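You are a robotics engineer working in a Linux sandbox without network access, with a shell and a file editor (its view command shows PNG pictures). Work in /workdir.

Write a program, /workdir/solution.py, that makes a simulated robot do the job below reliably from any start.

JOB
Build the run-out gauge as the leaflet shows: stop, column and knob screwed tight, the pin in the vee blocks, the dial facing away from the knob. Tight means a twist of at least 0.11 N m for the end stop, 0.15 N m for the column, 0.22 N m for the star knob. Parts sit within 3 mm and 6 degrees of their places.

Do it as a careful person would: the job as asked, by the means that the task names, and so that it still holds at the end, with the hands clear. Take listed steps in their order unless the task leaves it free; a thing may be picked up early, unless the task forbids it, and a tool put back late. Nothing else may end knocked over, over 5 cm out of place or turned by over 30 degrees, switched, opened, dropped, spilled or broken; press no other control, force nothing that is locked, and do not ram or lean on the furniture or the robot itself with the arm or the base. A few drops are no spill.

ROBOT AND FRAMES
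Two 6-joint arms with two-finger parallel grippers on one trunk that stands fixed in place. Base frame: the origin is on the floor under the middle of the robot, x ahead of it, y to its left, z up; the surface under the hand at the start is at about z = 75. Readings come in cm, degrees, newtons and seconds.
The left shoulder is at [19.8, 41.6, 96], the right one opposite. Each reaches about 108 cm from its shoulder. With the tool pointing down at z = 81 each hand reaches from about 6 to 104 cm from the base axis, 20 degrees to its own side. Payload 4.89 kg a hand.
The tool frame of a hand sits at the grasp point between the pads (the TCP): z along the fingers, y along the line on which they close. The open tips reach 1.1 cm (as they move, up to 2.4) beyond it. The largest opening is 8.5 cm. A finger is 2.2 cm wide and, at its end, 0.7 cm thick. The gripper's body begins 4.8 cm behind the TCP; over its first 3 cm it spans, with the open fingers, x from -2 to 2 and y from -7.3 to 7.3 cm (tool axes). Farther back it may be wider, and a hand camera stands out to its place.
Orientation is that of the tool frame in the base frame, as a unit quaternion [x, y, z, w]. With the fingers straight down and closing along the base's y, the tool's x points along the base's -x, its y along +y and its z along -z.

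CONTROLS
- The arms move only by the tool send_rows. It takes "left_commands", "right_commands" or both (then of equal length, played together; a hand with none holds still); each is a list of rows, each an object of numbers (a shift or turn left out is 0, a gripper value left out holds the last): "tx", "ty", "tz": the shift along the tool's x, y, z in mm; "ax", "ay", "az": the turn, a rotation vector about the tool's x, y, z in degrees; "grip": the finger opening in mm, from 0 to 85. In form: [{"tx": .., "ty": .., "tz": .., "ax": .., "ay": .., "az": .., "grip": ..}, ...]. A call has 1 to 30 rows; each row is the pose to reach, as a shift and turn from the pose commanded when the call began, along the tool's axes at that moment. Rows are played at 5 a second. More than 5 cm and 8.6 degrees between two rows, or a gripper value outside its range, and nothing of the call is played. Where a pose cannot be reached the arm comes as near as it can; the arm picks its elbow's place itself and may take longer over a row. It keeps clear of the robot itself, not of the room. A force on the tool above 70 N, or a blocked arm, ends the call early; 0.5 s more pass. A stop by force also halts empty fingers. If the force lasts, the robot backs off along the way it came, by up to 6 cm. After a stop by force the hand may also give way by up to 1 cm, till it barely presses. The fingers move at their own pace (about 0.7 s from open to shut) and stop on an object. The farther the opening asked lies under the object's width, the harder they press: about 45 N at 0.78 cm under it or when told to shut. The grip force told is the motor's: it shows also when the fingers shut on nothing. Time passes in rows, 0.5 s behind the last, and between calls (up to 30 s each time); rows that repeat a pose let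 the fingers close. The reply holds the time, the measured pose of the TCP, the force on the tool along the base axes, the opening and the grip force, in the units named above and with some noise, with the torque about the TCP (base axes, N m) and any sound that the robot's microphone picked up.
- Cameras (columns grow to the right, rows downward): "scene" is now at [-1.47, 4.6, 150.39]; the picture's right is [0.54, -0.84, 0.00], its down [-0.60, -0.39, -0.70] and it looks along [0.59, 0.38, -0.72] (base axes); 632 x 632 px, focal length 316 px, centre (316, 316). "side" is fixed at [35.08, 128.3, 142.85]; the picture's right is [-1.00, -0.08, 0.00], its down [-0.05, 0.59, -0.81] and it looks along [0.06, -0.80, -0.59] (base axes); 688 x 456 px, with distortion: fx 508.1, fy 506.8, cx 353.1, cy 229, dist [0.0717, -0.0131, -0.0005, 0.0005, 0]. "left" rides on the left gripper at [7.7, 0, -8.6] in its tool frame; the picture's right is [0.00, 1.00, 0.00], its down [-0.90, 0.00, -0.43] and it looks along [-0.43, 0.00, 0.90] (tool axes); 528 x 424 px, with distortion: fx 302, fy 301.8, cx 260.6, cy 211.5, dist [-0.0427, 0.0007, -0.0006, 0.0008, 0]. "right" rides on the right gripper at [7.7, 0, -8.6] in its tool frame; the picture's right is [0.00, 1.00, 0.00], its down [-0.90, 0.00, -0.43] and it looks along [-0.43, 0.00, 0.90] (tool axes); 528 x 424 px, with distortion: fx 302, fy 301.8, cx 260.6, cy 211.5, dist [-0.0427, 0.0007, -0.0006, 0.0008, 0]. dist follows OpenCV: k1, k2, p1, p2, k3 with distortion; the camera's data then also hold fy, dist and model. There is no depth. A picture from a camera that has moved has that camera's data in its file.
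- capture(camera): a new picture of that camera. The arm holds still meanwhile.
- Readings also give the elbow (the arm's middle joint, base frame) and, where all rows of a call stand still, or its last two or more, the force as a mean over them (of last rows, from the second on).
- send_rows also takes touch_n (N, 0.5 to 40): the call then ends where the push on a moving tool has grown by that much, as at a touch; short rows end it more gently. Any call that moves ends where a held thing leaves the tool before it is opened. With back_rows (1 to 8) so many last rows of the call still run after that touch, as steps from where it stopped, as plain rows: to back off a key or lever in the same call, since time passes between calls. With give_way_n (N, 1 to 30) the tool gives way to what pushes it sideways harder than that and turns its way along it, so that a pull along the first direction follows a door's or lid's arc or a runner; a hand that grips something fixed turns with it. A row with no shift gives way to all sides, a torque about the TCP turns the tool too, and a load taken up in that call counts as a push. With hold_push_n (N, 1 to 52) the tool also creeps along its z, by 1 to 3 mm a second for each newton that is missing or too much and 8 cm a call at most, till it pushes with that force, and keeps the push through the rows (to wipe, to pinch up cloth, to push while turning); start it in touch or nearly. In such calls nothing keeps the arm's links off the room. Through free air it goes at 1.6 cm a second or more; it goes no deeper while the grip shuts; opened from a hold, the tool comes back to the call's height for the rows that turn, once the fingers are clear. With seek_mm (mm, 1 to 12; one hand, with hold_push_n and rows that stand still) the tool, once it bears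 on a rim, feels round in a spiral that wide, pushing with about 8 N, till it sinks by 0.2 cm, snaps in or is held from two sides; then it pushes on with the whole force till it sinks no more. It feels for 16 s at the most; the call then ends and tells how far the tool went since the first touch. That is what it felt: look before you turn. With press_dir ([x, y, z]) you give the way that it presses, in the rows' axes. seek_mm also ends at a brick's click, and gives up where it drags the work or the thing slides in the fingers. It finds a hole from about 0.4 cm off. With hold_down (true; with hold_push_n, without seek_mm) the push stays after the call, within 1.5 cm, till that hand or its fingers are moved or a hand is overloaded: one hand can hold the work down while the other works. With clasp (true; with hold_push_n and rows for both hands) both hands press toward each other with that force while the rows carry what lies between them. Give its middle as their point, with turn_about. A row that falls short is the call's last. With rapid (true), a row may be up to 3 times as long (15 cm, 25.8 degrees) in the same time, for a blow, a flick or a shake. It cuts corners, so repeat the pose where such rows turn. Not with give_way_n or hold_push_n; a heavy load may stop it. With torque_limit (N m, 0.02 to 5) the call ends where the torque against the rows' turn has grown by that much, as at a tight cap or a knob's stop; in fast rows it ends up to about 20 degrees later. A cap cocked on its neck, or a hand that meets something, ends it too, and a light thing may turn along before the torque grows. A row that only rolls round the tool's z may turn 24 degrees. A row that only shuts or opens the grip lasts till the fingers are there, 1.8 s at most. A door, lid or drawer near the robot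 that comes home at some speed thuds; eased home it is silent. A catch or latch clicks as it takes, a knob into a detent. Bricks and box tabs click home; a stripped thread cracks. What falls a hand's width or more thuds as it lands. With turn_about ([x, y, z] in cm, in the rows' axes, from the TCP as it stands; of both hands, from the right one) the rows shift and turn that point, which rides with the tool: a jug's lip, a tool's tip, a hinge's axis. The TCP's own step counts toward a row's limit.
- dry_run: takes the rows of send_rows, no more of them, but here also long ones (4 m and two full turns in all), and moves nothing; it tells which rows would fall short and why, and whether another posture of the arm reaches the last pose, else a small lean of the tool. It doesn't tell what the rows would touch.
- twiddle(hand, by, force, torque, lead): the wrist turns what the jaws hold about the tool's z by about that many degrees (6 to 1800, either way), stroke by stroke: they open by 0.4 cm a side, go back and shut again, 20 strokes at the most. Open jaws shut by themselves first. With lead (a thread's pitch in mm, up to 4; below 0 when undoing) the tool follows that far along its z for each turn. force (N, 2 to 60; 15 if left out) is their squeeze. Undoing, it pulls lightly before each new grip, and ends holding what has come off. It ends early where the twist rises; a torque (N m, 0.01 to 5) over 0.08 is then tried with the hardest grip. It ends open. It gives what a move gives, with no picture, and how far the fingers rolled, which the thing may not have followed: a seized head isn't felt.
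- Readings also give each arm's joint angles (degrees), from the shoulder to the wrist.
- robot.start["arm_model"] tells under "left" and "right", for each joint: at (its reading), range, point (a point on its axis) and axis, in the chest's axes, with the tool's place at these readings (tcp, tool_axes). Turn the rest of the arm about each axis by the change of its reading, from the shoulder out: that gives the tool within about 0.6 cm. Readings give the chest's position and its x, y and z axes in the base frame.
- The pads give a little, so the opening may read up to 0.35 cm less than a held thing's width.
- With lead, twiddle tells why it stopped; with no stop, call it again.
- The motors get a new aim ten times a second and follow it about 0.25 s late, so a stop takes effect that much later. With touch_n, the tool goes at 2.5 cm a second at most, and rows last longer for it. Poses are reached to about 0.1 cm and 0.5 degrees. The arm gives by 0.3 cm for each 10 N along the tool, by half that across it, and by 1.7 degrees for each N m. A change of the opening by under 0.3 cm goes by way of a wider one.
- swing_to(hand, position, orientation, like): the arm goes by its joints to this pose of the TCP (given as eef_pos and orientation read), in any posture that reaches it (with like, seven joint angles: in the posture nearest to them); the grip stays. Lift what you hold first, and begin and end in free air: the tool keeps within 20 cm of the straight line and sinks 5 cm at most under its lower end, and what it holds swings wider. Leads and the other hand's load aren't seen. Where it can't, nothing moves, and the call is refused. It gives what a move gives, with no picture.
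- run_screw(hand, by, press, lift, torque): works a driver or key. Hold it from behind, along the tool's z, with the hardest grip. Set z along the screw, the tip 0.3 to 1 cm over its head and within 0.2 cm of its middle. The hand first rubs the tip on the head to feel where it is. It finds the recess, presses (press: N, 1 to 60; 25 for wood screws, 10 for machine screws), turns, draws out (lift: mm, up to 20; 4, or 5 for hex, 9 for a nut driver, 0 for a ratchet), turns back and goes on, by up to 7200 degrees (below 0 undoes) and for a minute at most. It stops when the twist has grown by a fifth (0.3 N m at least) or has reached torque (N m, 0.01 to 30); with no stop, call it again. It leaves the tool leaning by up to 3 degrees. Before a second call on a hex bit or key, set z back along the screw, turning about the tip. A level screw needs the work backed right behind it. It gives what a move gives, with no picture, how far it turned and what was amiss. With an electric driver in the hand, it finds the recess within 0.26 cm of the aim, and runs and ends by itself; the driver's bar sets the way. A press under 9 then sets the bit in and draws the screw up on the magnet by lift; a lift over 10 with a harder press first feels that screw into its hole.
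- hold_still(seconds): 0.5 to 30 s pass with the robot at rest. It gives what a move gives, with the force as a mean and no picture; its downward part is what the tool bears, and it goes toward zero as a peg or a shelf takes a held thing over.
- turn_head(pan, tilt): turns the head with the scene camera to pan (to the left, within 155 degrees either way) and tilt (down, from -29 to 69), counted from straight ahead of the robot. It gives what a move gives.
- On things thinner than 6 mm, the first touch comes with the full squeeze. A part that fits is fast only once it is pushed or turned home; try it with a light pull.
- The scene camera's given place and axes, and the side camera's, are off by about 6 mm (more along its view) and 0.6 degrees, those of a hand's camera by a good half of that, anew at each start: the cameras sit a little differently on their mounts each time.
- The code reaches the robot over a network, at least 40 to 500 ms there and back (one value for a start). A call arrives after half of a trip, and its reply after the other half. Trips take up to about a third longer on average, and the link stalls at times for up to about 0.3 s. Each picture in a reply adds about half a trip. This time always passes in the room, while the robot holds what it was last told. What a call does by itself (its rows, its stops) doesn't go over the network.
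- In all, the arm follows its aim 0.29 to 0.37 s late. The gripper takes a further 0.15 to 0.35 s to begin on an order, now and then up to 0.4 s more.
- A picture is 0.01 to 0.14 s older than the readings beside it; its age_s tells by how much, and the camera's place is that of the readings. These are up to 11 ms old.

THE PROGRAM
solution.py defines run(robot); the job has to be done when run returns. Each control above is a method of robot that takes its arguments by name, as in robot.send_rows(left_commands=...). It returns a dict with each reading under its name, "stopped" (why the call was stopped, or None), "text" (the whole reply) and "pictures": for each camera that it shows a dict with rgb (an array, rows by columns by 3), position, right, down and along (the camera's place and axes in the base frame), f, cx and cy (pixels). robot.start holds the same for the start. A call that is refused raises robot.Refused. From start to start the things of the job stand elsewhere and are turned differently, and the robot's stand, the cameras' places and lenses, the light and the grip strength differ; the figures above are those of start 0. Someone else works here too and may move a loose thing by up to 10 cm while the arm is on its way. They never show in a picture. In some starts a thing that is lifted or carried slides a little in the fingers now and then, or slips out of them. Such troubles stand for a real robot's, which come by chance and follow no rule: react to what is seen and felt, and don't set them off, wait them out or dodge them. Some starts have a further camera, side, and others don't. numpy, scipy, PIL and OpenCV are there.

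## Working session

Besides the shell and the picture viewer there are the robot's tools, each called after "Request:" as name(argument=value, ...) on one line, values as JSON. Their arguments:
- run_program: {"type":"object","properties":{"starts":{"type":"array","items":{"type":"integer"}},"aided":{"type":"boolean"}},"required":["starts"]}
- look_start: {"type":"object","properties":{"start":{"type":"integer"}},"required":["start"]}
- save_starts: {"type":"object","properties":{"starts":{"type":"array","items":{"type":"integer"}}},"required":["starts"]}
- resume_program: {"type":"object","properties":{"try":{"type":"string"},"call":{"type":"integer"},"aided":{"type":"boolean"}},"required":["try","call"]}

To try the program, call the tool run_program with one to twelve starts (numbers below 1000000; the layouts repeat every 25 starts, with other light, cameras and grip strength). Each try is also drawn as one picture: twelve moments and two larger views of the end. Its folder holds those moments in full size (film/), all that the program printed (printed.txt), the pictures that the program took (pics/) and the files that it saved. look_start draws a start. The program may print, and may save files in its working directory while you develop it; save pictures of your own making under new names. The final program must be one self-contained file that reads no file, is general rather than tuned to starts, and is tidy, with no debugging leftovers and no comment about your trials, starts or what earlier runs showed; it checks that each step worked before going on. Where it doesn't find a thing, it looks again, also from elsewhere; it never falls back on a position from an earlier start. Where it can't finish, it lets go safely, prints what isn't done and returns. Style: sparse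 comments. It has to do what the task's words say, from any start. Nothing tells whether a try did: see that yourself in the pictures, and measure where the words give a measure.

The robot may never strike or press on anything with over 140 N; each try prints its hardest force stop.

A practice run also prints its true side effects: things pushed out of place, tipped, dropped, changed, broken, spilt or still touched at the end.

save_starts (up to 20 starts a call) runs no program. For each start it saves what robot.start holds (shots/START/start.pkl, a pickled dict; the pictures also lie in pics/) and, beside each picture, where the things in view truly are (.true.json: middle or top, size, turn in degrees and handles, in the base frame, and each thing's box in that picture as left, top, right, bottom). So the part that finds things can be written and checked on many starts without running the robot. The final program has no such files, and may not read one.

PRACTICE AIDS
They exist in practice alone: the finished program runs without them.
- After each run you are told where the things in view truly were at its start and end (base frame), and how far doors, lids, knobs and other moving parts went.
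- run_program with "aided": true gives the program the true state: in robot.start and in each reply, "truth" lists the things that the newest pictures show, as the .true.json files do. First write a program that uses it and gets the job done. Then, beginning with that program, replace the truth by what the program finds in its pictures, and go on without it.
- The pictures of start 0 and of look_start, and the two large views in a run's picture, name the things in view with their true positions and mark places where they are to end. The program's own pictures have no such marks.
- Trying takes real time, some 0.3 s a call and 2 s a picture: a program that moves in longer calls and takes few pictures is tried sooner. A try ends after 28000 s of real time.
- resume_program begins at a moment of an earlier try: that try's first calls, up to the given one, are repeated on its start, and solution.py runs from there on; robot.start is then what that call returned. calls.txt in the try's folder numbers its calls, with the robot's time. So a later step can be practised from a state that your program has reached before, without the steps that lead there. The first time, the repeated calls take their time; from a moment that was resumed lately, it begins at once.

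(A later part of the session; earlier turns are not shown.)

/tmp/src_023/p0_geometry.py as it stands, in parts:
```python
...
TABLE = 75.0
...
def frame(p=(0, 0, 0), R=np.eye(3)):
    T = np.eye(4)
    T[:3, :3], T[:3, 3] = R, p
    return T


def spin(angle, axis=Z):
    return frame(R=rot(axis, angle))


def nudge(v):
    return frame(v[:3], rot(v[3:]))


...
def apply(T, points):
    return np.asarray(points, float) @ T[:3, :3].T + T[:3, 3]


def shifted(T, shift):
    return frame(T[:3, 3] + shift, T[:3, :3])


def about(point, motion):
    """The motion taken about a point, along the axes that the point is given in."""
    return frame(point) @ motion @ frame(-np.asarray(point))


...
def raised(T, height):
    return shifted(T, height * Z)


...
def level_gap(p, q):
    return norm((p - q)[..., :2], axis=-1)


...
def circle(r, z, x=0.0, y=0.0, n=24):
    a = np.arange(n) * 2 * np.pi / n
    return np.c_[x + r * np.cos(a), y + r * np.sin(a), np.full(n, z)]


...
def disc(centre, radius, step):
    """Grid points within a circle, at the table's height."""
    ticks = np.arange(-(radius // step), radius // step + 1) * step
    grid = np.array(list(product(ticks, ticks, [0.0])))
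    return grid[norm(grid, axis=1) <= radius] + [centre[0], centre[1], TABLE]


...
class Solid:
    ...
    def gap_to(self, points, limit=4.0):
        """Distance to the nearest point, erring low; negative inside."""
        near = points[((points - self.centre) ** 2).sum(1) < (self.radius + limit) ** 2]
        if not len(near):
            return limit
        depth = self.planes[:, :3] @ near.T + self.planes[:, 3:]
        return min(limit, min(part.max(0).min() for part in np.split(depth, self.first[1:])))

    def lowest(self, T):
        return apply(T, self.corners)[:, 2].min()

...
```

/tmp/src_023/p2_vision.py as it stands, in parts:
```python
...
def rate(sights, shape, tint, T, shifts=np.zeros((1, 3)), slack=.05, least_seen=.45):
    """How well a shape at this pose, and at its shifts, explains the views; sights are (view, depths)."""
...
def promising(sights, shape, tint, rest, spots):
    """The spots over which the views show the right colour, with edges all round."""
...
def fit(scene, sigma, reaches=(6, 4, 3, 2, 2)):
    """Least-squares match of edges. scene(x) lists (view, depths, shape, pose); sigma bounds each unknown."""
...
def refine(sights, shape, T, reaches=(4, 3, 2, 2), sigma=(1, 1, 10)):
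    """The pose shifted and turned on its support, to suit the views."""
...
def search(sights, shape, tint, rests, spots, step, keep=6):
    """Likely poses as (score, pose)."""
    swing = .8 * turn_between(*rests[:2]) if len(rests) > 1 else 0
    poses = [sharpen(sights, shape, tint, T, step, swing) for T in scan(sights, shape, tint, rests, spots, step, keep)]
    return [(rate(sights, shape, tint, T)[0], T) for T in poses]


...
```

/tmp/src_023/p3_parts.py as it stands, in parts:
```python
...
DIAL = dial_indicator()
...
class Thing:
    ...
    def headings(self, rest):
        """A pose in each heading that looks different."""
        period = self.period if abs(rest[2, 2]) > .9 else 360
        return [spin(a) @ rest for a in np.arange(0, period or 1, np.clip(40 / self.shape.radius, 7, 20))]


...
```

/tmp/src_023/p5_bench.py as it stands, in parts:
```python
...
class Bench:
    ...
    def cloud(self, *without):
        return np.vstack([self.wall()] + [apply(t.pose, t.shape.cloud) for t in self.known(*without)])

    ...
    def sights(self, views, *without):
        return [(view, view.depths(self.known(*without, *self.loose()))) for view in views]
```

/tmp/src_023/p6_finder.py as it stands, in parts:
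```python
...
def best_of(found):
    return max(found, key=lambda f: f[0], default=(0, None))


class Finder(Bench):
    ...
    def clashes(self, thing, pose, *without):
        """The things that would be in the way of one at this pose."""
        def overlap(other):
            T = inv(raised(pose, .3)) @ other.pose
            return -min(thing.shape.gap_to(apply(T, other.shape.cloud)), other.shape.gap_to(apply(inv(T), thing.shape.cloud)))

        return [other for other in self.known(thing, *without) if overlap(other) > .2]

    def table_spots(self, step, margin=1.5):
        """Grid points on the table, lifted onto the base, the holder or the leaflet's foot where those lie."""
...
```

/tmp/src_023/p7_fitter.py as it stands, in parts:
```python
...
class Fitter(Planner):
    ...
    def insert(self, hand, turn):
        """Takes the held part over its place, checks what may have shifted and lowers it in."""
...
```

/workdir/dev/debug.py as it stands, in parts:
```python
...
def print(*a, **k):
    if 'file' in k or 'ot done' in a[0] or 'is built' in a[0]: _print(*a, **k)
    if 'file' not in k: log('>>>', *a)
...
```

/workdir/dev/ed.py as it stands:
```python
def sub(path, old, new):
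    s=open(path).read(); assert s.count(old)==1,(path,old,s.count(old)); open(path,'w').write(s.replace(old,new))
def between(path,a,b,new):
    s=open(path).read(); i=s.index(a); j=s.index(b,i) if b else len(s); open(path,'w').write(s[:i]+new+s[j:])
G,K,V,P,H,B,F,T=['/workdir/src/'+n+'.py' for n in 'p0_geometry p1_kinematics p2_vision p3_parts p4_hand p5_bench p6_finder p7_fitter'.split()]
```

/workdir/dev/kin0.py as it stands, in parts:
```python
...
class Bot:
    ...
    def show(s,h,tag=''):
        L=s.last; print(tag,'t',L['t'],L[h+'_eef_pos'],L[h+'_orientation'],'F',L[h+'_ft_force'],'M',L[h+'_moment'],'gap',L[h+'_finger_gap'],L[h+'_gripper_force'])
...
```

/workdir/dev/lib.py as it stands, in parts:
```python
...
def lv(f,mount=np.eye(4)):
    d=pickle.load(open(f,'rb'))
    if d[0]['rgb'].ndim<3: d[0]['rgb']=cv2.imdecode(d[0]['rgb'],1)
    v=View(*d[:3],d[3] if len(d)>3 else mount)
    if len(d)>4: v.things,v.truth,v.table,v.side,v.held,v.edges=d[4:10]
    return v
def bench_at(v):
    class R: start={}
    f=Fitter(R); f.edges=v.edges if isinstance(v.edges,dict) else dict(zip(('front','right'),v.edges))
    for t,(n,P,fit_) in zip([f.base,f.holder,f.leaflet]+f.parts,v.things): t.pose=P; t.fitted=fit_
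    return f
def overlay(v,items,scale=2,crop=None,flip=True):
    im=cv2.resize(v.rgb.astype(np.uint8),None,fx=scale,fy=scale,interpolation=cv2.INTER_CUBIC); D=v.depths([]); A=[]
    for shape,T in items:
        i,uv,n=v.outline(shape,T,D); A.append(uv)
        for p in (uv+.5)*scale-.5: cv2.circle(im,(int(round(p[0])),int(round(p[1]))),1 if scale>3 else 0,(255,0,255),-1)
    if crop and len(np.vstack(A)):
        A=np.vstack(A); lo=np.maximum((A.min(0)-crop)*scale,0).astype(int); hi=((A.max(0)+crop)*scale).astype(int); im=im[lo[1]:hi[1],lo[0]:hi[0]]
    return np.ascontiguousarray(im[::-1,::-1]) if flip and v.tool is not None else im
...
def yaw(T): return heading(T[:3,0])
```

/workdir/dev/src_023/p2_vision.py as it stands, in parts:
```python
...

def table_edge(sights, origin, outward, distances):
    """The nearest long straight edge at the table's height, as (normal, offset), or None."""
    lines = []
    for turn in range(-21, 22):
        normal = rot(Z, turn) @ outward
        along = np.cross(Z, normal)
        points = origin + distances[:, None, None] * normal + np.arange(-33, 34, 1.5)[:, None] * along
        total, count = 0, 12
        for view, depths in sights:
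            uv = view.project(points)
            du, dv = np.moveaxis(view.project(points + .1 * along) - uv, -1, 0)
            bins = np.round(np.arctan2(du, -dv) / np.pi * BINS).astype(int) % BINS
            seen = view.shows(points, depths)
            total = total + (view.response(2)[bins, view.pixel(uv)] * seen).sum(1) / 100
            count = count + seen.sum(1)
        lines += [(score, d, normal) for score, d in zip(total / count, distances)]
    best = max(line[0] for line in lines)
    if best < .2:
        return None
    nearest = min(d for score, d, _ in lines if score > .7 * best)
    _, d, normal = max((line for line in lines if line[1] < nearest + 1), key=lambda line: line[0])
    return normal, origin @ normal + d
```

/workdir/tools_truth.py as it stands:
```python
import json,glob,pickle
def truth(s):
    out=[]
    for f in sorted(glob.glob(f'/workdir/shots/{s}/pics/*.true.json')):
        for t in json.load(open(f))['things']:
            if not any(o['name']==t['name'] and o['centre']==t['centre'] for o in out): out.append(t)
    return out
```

```bash
cd /workdir && awk '/==== PART dial/{f=1} f' runs/023_start29/log.txt | cut -c1-200 | head -64
```

```text
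 414   1147 ==== PART dial indicator (28.23 17.67 75.00 y-19.0 t0.0) seat (35.88 46.74 87.58 y-95.4 t90.0) cpu 41
 414   1147   plan left grip 0 tilt 45 (28.48 18.40 77.47 y-109.0 t135.0) seat (34.57 47.43 87.58 y39.6 t90.0)
 417   1152   view 68 left (29.80 22.91 82.42 y-108.7 t135.1)
 417   1152   nearby dial indicator r 1.2 score 0.46 0.46 (28.23 17.67 75.00 y-19.0 t0.0) -> (28.25 17.85 75.00 y118.4 t0.0) 
 417   1152   plan right grip 0 tilt 30 (27.98 17.70 77.59 y28.4 t150.0) seat (35.36 47.57 87.58 y-20.4 t90.0)
 422   1173   view 69 right (35.31 34.64 101.80 y-111.0 t170.3)
 425   1176   view 70 right (35.07 41.41 90.82 y-95.7 t170.3)
 428   1180   view 71 right (38.19 43.07 91.00 y-146.0 t170.9)
 432   1191   view 72 right (36.41 44.58 91.92 y99.3 t159.9)
 435   1198   view 73 right (36.23 39.75 89.66 y-115.9 t160.3)
 438   1202   view 74 right (35.92 41.76 91.11 y-111.2 t170.3)
 441   1206   view 75 right (43.54 39.71 89.65 y-60.7 t160.3)
 444   1208   view 76 right (44.88 41.36 90.88 y-66.0 t170.8)
 447   1212   view 77 right (39.53 42.71 91.13 y-45.9 t170.2)
 450   1215   view 78 right (43.57 38.26 96.43 y-65.9 t170.6)
 450   1215   base (39.76 46.41 75.18 y-95.4 t0.0) -> (39.88 46.39 74.75 y-95.3 t0.0)
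 450   1215 CAL right 10 [-0.47 -0.37 -0.36] [0.15 0.44 0.28] (39.88 46.39 74.75 y-95.3 t0.0)
 453   1221   view 79 right (25.06 15.85 83.79 y28.2 t150.0)
 453   1221   nearby dial indicator r 1.2 score 0.50 0.50 (28.25 17.85 75.00 y118.4 t0.0) -> (28.37 17.87 75.00 y118.2 t0.0) 
 453   1221   plan right grip 0 tilt 30 (28.10 17.73 77.59 y28.2 t150.0) seat (35.48 47.54 87.15 y-20.3 t90.0)
 455   1226     send_rows {'touch_n': 8} |  | pos [27.87, 17.66, 78.05] F [0.2, -0.2, -0.6] M [-0.01, -0.01, -0.04] gap 5.84
 461   1235   took dial indicator gap 4.34 F [0.4 1.  2.7] grip 37.7
 463   1240     send_rows {} | row 17 (right): the held thing left the tool | pos [30.87, 31.52, 89.62] F [-0.5, 0.4, -0.6] M [-0.01, 0.01, 0.02] gap 0.0
 463   1240 >>> With the dial indicator: stopped in row 17 (right hand): the held thing left the tool; the commanded pose is now the measured one.
 467   1246   view 80 right (31.24 30.54 87.69 y-68.6 t177.5)
 470   1251   view 81 right (29.72 30.87 87.80 y-148.8 t177.4)
 470   1251   sweep dial indicator [80, 81] ['0.21 (33.78 37.12 75.00 y97.9 t0.0)', '0.15 (33.87 39.25 77.06 y18.9 t82.4)', '0.14 (33.68 37.19 75.00 y-61.7 t0.0)']
 470   1251   inspect dial indicator [30.87 31.52 89.62] False None
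 473   1259   view 82 right (29.93 28.19 94.32 y-108.7 t174.3)
 473   1259   sweep dial indicator [82] ['0.26 (33.68 37.22 76.60 y-80.0 t180.0)', '0.17 (33.25 37.44 77.06 y41.1 t82.4)', '0.13 (33.86 37.37 75.00 y93.1 t0.0)']
 476   1268   view 83 right (34.28 36.04 87.50 y-69.5 t177.9)
 479   1273   view 84 right (32.65 36.40 87.71 y-149.3 t177.4)
 479   1273   nearby base r 4 score 0.54 0.54 (39.88 46.39 74.75 y-95.3 t0.0) -> (39.95 46.35 74.75 y-95.7 t0.0) 
 479   1273   sweep dial indicator [83, 84] ['0.18 (33.55 37.43 75.00 y-70.5 t0.0)']
 479   1273   inspect dial indicator [33.68 37.22 75.8 ] False None
 479   1273   sweep dial indicator [82] ['0.11 (31.95 40.28 79.56 y-68.6 t82.4)', '0.05 (32.39 41.36 79.10 y166.4 t180.0)', '0.05 (32.66 47.46 79.56 y-123.8 t82.4)']
 482   1288   view 85 right (26.44 9.93 94.29 y-111.3 t174.4)
 482   1288   sweep dial indicator [85] ['0.18 (37.78 40.79 79.56 y173.5 t82.4)', '0.11 (21.29 28.71 77.06 y-88.8 t82.4)', '0.06 (30.76 42.12 79.56 y63.9 t82.4)']
 487   1308   view 86 left (37.49 41.03 90.45 y-140.6 t177.5)
 490   1313   view 87 left (35.12 43.82 94.87 y139.1 t177.6)
 490   1313   nearby base r 4 score 0.32 0.32 (39.88 46.39 74.75 y-95.3 t0.0) -> (40.08 46.49 74.75 y-94.8 t0.0) 
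 490   1313   base (39.88 46.39 74.75 y-95.3 t0.0) -> (40.08 46.49 74.75 y-94.8 t0.0)
 490   1313   sweep dial indicator [86, 87] ['0.17 (33.05 38.18 77.06 y35.9 t82.4)', '0.08 (32.43 41.93 79.56 y-73.5 t82.4)']
 490   1313   inspect dial indicator [38.15 41.5  79.67] False None
 490   1313   sweep dial indicator [85] ['0.13 (44.45 44.06 77.50 y-95.5 t0.0)', '0.11 (21.29 28.71 77.06 y-88.8 t82.4)', '0.10 (44.42 44.11 79.10 y85.3 t180.0)']
 493   1328   view 88 left (43.04 44.04 96.78 y-176.8 t174.3)
 493   1328   sweep dial indicator [88] ['0.18 (37.82 37.06 76.60 y69.9 t180.0)', '0.14 (37.79 39.18 77.06 y-24.8 t82.4)', '0.12 (63.83 38.41 77.06 y79.7 t82.4)']
 496   1336   view 89 left (36.87 36.32 87.72 y-149.0 t177.6)
 499   1340   view 90 left (37.39 38.12 87.80 y116.2 t177.4)
 499   1340   nearby base r 4 score 0.11 0.11 (40.08 46.49 74.75 y-94.8 t0.0) -> (40.09 45.44 74.75 y-95.9 t0.0) 
 499   1340   sweep dial indicator [89, 90] ['0.20 (33.88 37.43 75.00 y103.2 t0.0)', '0.13 (33.47 37.51 75.00 y-69.4 t0.0)', '0.12 (33.55 36.96 77.06 y159.2 t82.4)']
 499   1340   inspect dial indicator [37.82 37.06 75.8 ] False None
 499   1340   sweep dial indicator [88] ['0.16 (63.70 43.95 77.06 y104.1 t82.4)', '0.12 (63.83 38.41 77.06 y79.7 t82.4)', '0.12 (44.98 40.97 77.50 y146.1 t0.0)']
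 502   1356   view 91 left (63.48 43.28 87.68 y-138.2 t177.5)
 505   1361   view 92 left (63.47 44.58 87.76 y141.9 t177.3)
 505   1361   sweep dial indicator [91, 92] ['0.16 (63.89 38.77 77.06 y108.7 t82.4)', '0.15 (65.46 38.75 77.06 y-118.7 t82.4)', '0.15 (65.34 43.28 77.06 y-118.7 t82.4)']
 505   1361   inspect dial indicator [64.48 43.86 77.17] False None
 505   1361   sweep dial indicator [88] ['0.12 (46.48 24.74 81.66 y120.3 t82.4)', '0.12 (63.83 38.41 77.06 y79.7 t82.4)', '0.12 (44.98 40.97 77.50 y146.1 t0.0)']
 508   1371   view 93 left (25.49 48.42 94.66 y-161.3 t165.6)
 508   1371   sweep dial indicator [93] ['0.12 (32.74 51.91 79.56 y146.3 t82.4)', '0.10 (31.17 42.19 77.50 y-174.2 t0.0)', '0.09 (31.52 42.13 77.50 y-14.0 t0.0)']
 511   1378   view 94 left (42.19 20.70 98.92 y149.3 t174.5)
 511   1378   sweep dial indicator [94] ['0.11 (48.00 17.99 81.66 y-117.2 t82.4)', '0.10 (62.72 38.70 77.06 y89.9 t82.4)', '0.09 (45.00 38.64 77.50 y-95.9 t0.0)']
 514   1384   view 95 left (51.90 25.33 94.66 y160.1 t165.3)
 514   1384   sweep dial indicator [95] ['0.15 (46.45 39.51 79.56 y57.6 t82.4)', '0.13 (46.42 39.74 79.56 y107.6 t82.4)', '0.12 (66.09 21.40 76.60 y4.8 t180.0)']
```

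```bash
cd /workdir && python3 dev/show.py 023_start29 81 82 83 84 -z; cat dev/show.py | head -30
```

```text
# show.py RUN n n n ... [-z] : views with overlays of the believed poses
exec(open('/workdir/dev/lib.py').read())
run_=sys.argv[1]; ns=[int(a) for a in sys.argv[2:] if a[0]!='-']; ims=[]
for n in ns:
    v=lv(glob.glob(f'/workdir/runs/*{run_}/v{n:03d}.pkl')[0]); f=bench_at(v)
    z='-z' in sys.argv; k=3 if z else 1 if len(ns)>4 else 2
    im=overlay(v,[] if '-r' in sys.argv else [(t.shape,t.pose) for t in f.known(f.leaflet)],k,flip=False)
    if z: im=im[90*k:350*k,130*k:390*k]
    im=np.ascontiguousarray(im[::-1,::-1]); cv2.putText(im,str(n),(5,20),0,.7,(255,255,0),2); ims.append(im)
c=min(len(ims),3 if len(ns)>4 else 2)
while len(ims)%c: ims.append(0*ims[0])
cv2.imwrite('/workdir/pics/show.png',np.vstack([np.hstack(ims[i:i+c]) for i in range(0,len(ims),c)])[...,::-1])
```

View /workdir/pics/show.png

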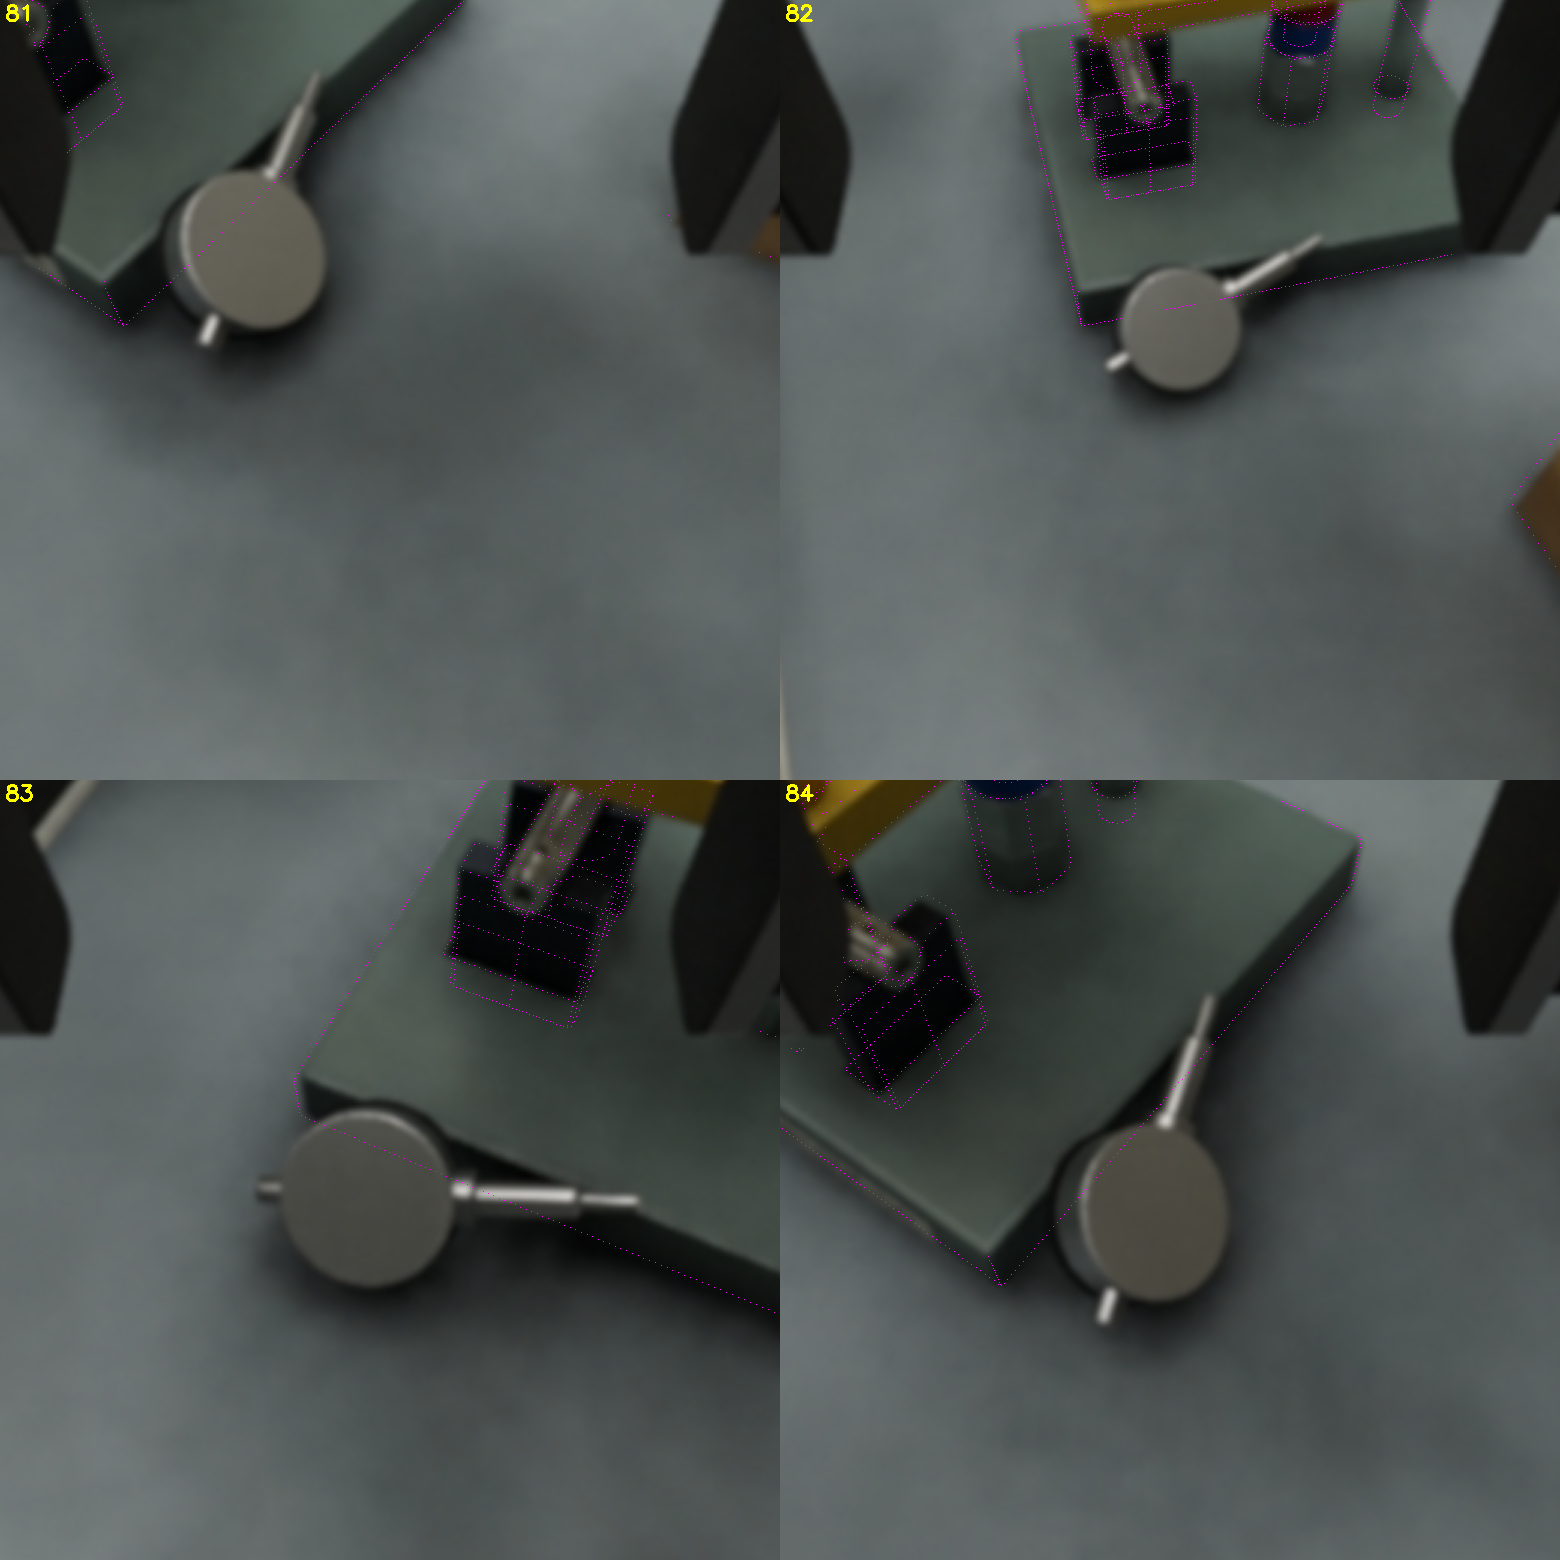

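```bash
cd /workdir && sed -n 134,140p src/p0*.py; cat > /tmp/e10.py <<'E'
import sys; sys.path.insert(0,'dev')
from ed import *
sub(V,"def table_edge(",'''def propped(sights, shape, tint, T, support):
    """The best score and pose near this one for a thing that leans, with its lowest point at this height."""
    for step, reach in ((20, 1.6), (14, 1), (7, .6), (3.5, .3), (2, .2)):
        axes, shifts = [*circle(1, 0, n=8), Z, -Z], disc((0, 0), reach, reach / 4.01) * [1, 1, 0]
        turns = [spin(k * step, axis) for axis in axes for k in (1, 2)] + [spin(a, T[:3, 2]) for a in range(0, 360, 8 if step > 5 else 360)]
        poses = [about(apply(T, shape.centre), turn) @ T for turn in turns]
        poses = [raised(P, support - shape.lowest(P)) for P in poses]
        scores = np.array([rate(sights, shape, tint, P, shifts, reach / 6) for P in poses])
        k, j = np.unravel_index(scores.argmax(), scores.shape)
        T = shifted(poses[k], shifts[j])
    T = refine(sights, shape, T, (3, 2, 2))
    return rate(sights, shape, tint, T)[0], T


def table_edge(''')
E
python3 /tmp/e10.py; cat > /tmp/t10.py <<'E'
import sys; sys.path.insert(0,'dev')
from lib import *
def P(T): return None if T is None else '(%.2f %.2f %.2f y%.1f up%s)'%(*T[:3,3],yaw(T),T[2,:3].round(2))
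ims=[]
for ns in ([80,81],[82],[83,84],[86,87],[89,90]):
    views=[lv(f'runs/023_start29/v{n:03d}.pkl') for n in ns]; f=bench_at(views[0]); p=f.parts[-1]; p.pose=None
    spots=f.table_spots(.35); spots=spots[level_gap(spots,np.array([33,36,0]))<11.5]; S=f.sights(views,p); found=[]
    for rest in p.rests: found+=search(S,DIAL,'steel',p.headings(rest),promising(S,DIAL,'steel',rest,spots),.35,4)
    found.sort(key=lambda f:-f[0]); print(ns); best=[]
    for s,T in found[:5]:
        t0=time.time(); r=propped(S,DIAL,'steel',T,TABLE); best.append(r)
        print('  %.2f'%s,P(T),'-> %.2f'%r[0],P(r[1]),'gap %.2f'%DIAL.gap_to(apply(inv(r[1]),f.cloud(p))),[t.name for t in f.clashes(p,r[1])],'%.1fs'%(time.time()-t0))
    ims.append(cv2.resize(overlay(views[-1],[(DIAL,best_of(best)[1])],4,crop=15),(380,380)))
cv2.imwrite('pics/show.png',np.hstack(ims)[...,::-1])
E
python3 /tmp/t10.py
```

```text
def cylinder(r, z0, z1, bevel=0.0, x=0.0, y=0.0, n=24):
    rings = [(r - bevel, z0), (r, z0 + bevel), (r, z1 - bevel), (r - bevel, z1)] if bevel else [(r, z0), (r, z1)]
    return np.vstack([circle(a, z, x, y, n) for a, z in rings])


def disc(centre, radius, step):
    """Grid points within a circle, at the table's height."""
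[80, 81]
  0.22 (33.78 37.06 75.00 y96.0 up[0. 0. 1.]) -> 0.35 (33.60 37.79 75.86 y117.5 up[ 0.42 -0.05  0.91]) gap -0.22 ['base'] 0.3s
  0.21 (33.76 37.14 75.00 y162.1 up[0. 0. 1.]) -> 0.34 (33.79 37.82 75.84 y107.4 up[ 0.38 -0.15  0.91]) gap -0.15 ['base'] 0.2s
  0.21 (33.77 37.07 75.00 y-152.7 up[0. 0. 1.]) -> 0.36 (33.99 37.75 75.75 y104.1 up[ 0.22 -0.29  0.93]) gap -0.18 ['base'] 0.2s
  0.21 (33.79 37.26 76.60 y-42.2 up[ 0.  0. -1.]) -> 0.32 (33.50 36.68 77.33 y-67.8 up[-0.34 -0.18 -0.92]) gap 0.10 [] 0.2s
  0.20 (33.87 37.44 76.60 y-82.6 up[ 0.  0. -1.]) -> 0.26 (33.71 37.71 77.02 y-77.6 up[ 0.09 -0.18 -0.98]) gap -0.30 ['base'] 0.2s
[82]
  0.25 (33.69 37.22 76.60 y-79.9 up[ 0.  0. -1.]) -> 0.17 (33.61 37.55 77.23 y-81.1 up[-0.07 -0.32 -0.95]) gap -0.25 ['base'] 0.1s
  0.23 (34.01 38.10 76.60 y-89.1 up[ 0.  0. -1.]) -> 0.25 (33.56 36.71 77.66 y-88.9 up[-0.65 -0.15 -0.74]) gap 0.55 [] 0.1s
  0.22 (31.95 40.28 79.56 y-68.6 up[0.94 0.32 0.13]) -> 0.25 (32.18 40.88 78.74 y-85.5 up[0.81 0.58 0.05]) gap -0.40 ['base'] 0.1s
  0.21 (33.26 37.45 77.06 y41.9 up[0.94 0.32 0.13]) -> 0.24 (33.55 37.77 76.06 y108.9 up[ 0.52 -0.03  0.86]) gap -0.17 ['base'] 0.1s
  0.17 (33.67 37.16 75.00 y104.4 up[0. 0. 1.]) -> 0.17 (33.93 37.67 75.58 y107.8 up[ 0.21 -0.19  0.96]) gap -0.18 ['base'] 0.1s
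[83, 84]
  0.23 (33.55 37.42 75.00 y-162.6 up[0. 0. 1.]) -> 0.34 (33.59 37.64 75.38 y116.8 up[ 0.18 -0.05  0.98]) gap -0.37 ['base'] 0.3s
  0.20 (34.06 37.65 76.60 y-17.3 up[ 0.  0. -1.]) -> 0.26 (33.99 37.46 77.15 y-66.1 up[-0.16  0.19 -0.97]) gap -0.36 ['base'] 0.2s
  0.19 (33.64 37.49 76.60 y-66.7 up[ 0.  0. -1.]) -> 0.25 (33.89 37.27 77.34 y-72.2 up[-0.37  0.15 -0.92]) gap -0.16 ['base'] 0.2s
  0.19 (33.75 37.37 75.00 y134.6 up[0. 0. 1.]) -> 0.31 (33.40 37.58 75.85 y120.0 up[0.41 0.05 0.91]) gap -0.18 ['base'] 0.2s
  0.17 (33.58 37.43 75.00 y86.5 up[0. 0. 1.]) -> 0.33 (33.54 37.65 75.51 y117.0 up[ 0.25 -0.05  0.97]) gap -0.28 ['base'] 0.2s
[86, 87]
  0.23 (33.65 37.60 76.60 y-68.0 up[ 0.  0. -1.]) -> 0.29 (33.64 37.02 77.63 y-73.6 up[-0.63 -0.11 -0.77]) gap 0.32 [] 0.3s
  0.21 (33.60 37.60 75.00 y112.1 up[0. 0. 1.]) -> 0.28 (33.60 38.05 76.22 y111.2 up[ 0.58 -0.14  0.8 ]) gap 0.16 [] 0.2s
  0.21 (38.65 43.38 79.56 y-164.5 up[0.94 0.32 0.13]) -> 0.12 (36.15 44.25 80.71 y170.7 up[-0.23  0.94  0.25]) gap -0.61 ['base', 'vee block', 'setting pin', 'gauge arm'] 0.3s
  0.17 (33.54 37.58 75.00 y-151.7 up[0. 0. 1.]) -> 0.27 (33.63 38.42 76.00 y108.3 up[ 0.45 -0.2   0.87]) gap -0.28 ['base'] 0.2s
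  0.16 (33.05 38.18 77.06 y35.9 up[0.94 0.32 0.13]) -> 0.26 (33.31 38.28 77.69 y-83.5 up[ 0.69 -0.15 -0.71]) gap -0.19 ['base'] 0.2s
[89, 90]
  0.22 (33.80 37.81 76.60 y-82.3 up[ 0.  0. -1.]) -> 0.27 (33.41 38.01 77.65 y-84.0 up[ 0.63 -0.17 -0.75]) gap -0.08 [] 0.2s
  0.21 (35.35 47.25 79.56 y-104.9 up[-0.94  0.32  0.13]) -> 0.13 (33.70 47.82 79.92 y-75.7 up[0.37 0.83 0.42]) gap -0.39 ['base'] 0.2s
  0.20 (31.88 47.69 79.56 y88.3 up[0.94 0.32 0.13]) -> 0.21 (32.08 48.68 80.62 y71.1 up[0.43 0.9  0.07]) gap -0.17 ['base', 'vee block'] 0.3s
  0.19 (33.82 37.56 75.00 y106.6 up[0. 0. 1.]) -> 0.33 (33.62 38.09 76.36 y111.2 up[ 0.64 -0.17  0.75]) gap 0.40 [] 0.2s
  0.18 (33.50 46.88 79.10 y-10.7 up[ 0.  0. -1.]) -> 0.13 (33.07 49.15 77.68 y-162.0 up[ 0.1  -0.63 -0.77]) gap -0.62 ['base', 'end stop', 'vee block', 'vee block', 'setting pin'] 0.2s
```

View /workdir/pics/show.png

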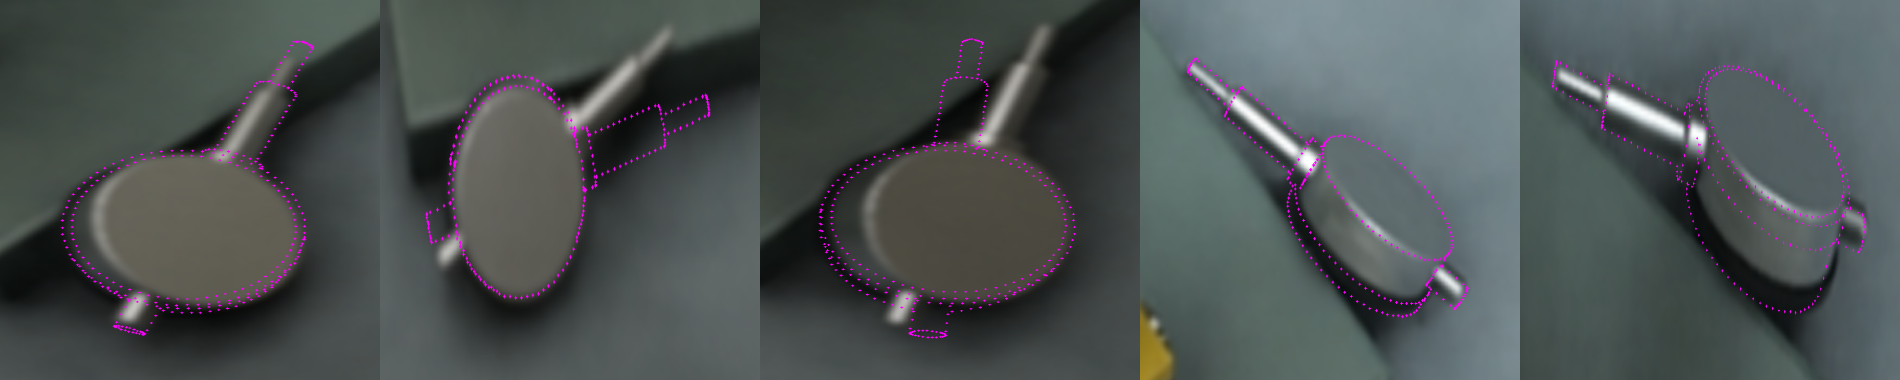

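```bash
cd /workdir && cat > /tmp/e11.py <<'E'
import sys; sys.path.insert(0,'dev')
from ed import *
between(V,"def propped(","def table_edge(",'''def propped(sights, shape, tint, T, support):
    """Likely poses near this one, as (score, pose), for a thing that leans with its lowest point at this height."""
    def ranked(T, turns, reach):
        found, shifts = [], disc((0, 0), reach, reach / 4.01) * [1, 1, 0]
        for P in [about(apply(T, shape.centre), turn) @ T for turn in turns]:
            P = raised(P, support - shape.lowest(P))
            scores = rate(sights, shape, tint, P, shifts, reach / 6)
            found.append((scores.max(), shifted(P, shifts[scores.argmax()])))
        return [P for _, P in sorted(found, key=lambda f: -f[0])]

    def leans(step, count):
        return [spin(k * step, axis) for k in range(count + 1) for axis in circle(1, 0, n=6 * k or 1)]

    def polished(T):
        T = ranked(T, [spin(a, T[:3, 2]) for a in range(0, 360, 6)], .5)[0]
        T = ranked(T, leans(4, 2), .4)[0]
        centre = frame(apply(T, shape.centre))
        x = fit(lambda x: [(*sight, shape, centre @ nudge(x) @ inv(centre) @ T) for sight in sights], [.3, .3, .1, 4, 4, 4], (3, 2, 2))
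        return centre @ nudge(x) @ inv(centre) @ T

    return [(rate(sights, shape, tint, P)[0], P) for P in map(polished, ranked(T, leans(11, 4), 1.4)[:4])]


''')
E
python3 /tmp/e11.py; sed -i 's/r=propped(S,DIAL,.steel.,T,TABLE); best.append(r)/r=best_of(propped(S,DIAL,"steel",T,TABLE)); best.append(r)/' /tmp/t10.py; python3 /tmp/t10.py | cut -c1-170
```

```text
[80, 81]
  0.22 (33.78 37.06 75.00 y96.0 up[0. 0. 1.]) -> 0.45 (33.85 37.86 75.74 y110.2 up[ 0.46 -0.18  0.87]) gap -0.12 [] 0.4s
  0.21 (33.76 37.14 75.00 y162.1 up[0. 0. 1.]) -> 0.39 (33.78 37.93 75.82 y108.4 up[ 0.49 -0.14  0.86]) gap -0.18 [] 0.4s
  0.21 (33.77 37.07 75.00 y-152.7 up[0. 0. 1.]) -> 0.40 (33.78 37.93 75.91 y109.0 up[ 0.51 -0.17  0.84]) gap -0.03 [] 0.4s
  0.21 (33.79 37.26 76.60 y-42.2 up[ 0.  0. -1.]) -> 0.33 (33.82 37.06 77.19 y-70.1 up[-0.42 -0.16 -0.89]) gap -0.14 ['base'] 0.4s
  0.20 (33.87 37.44 76.60 y-82.6 up[ 0.  0. -1.]) -> 0.35 (33.84 37.26 77.29 y-73.0 up[-0.32 -0.11 -0.94]) gap -0.19 ['base'] 0.4s
[82]
  0.25 (33.69 37.22 76.60 y-79.9 up[ 0.  0. -1.]) -> 0.19 (33.61 37.00 77.37 y-75.0 up[-0.26 -0.36 -0.9 ]) gap -0.10 [] 0.2s
  0.23 (34.01 38.10 76.60 y-89.1 up[ 0.  0. -1.]) -> 0.24 (33.67 36.93 77.21 y-92.4 up[-0.22 -0.28 -0.93]) gap 0.06 [] 0.2s
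  0.22 (31.95 40.28 79.56 y-68.6 up[0.94 0.32 0.13]) -> 0.23 (32.28 42.17 77.07 y-65.6 up[0.96 0.26 0.12]) gap -0.58 ['base'] 0.3s
  0.21 (33.26 37.45 77.06 y41.9 up[0.94 0.32 0.13]) -> 0.28 (33.61 37.74 76.31 y91.1 up[ 0.61 -0.01  0.79]) gap 0.49 [] 0.2s
  0.17 (33.67 37.16 75.00 y104.4 up[0. 0. 1.]) -> 0.31 (33.69 37.78 76.19 y110.0 up[ 0.55 -0.2   0.81]) gap 0.38 [] 0.2s
[83, 84]
  0.23 (33.55 37.42 75.00 y-162.6 up[0. 0. 1.]) -> 0.29 (33.75 37.56 75.43 y124.3 up[ 0.11 -0.17  0.98]) gap -0.25 ['base'] 0.4s
  0.20 (34.06 37.65 76.60 y-17.3 up[ 0.  0. -1.]) -> 0.24 (33.33 37.55 77.36 y-86.9 up[ 0.13 -0.39 -0.91]) gap -0.10 [] 0.4s
  0.19 (33.64 37.49 76.60 y-66.7 up[ 0.  0. -1.]) -> 0.29 (33.96 37.51 77.28 y-65.9 up[-0.1   0.22 -0.97]) gap -0.33 ['base'] 0.4s
  0.19 (33.75 37.37 75.00 y134.6 up[0. 0. 1.]) -> 0.34 (33.42 37.64 75.82 y120.2 up[0.43 0.02 0.9 ]) gap -0.17 ['base'] 0.4s
  0.17 (33.58 37.43 75.00 y86.5 up[0. 0. 1.]) -> 0.30 (33.67 37.92 76.02 y95.7 up[ 0.56 -0.04  0.83]) gap 0.09 [] 0.4s
[86, 87]
  0.25 (33.56 37.75 76.60 y-69.9 up[ 0.  0. -1.]) -> 0.32 (33.65 37.01 77.56 y-73.0 up[-0.62 -0.12 -0.78]) gap 0.29 [] 0.4s
  0.21 (38.65 43.38 79.56 y-164.5 up[0.94 0.32 0.13]) -> 0.20 (38.34 42.78 81.24 y177.3 up[-0.11  0.97 -0.21]) gap -0.04 ['base'] 0.4s
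  0.21 (33.76 36.89 75.00 y108.5 up[0. 0. 1.]) -> 0.30 (33.75 38.01 75.58 y106.9 up[ 0.16 -0.19  0.97]) gap -0.41 ['base'] 0.4s
  0.19 (33.38 37.09 77.06 y169.1 up[-0.94  0.32  0.13]) -> 0.25 (33.63 37.03 77.76 y-53.7 up[-0.79 -0.26 -0.55]) gap 0.61 [] 0.4s
  0.18 (33.54 37.62 75.00 y-157.2 up[0. 0. 1.]) -> 0.28 (33.78 37.71 75.44 y112.4 up[ 0.04 -0.16  0.99]) gap -0.37 ['base'] 0.4s
[89, 90]
  0.22 (33.82 37.47 75.00 y104.3 up[0. 0. 1.]) -> 0.26 (33.73 38.10 76.00 y111.4 up[ 0.32 -0.24  0.92]) gap -0.32 ['base'] 0.4s
  0.21 (33.81 37.85 76.60 y-77.6 up[ 0.  0. -1.]) -> 0.31 (33.63 37.04 77.71 y-67.0 up[-0.6  -0.19 -0.77]) gap 0.47 [] 0.3s
  0.21 (35.35 47.25 79.56 y-104.9 up[-0.94  0.32  0.13]) -> 0.17 (35.21 47.29 79.75 y-88.8 up[-0.64  0.77  0.05]) gap -0.61 ['base', 'vee block', 'vee block', 'setting pi
  0.20 (31.88 47.69 79.56 y88.3 up[0.94 0.32 0.13]) -> 0.23 (32.08 48.87 80.54 y73.2 up[0.45 0.89 0.08]) gap -0.20 ['base', 'vee block'] 0.3s
  0.18 (33.57 37.46 75.00 y147.9 up[0. 0. 1.]) -> 0.24 (34.07 36.91 75.80 y-175.8 up[-0.29  0.23  0.93]) gap -0.13 ['base'] 0.3s
```

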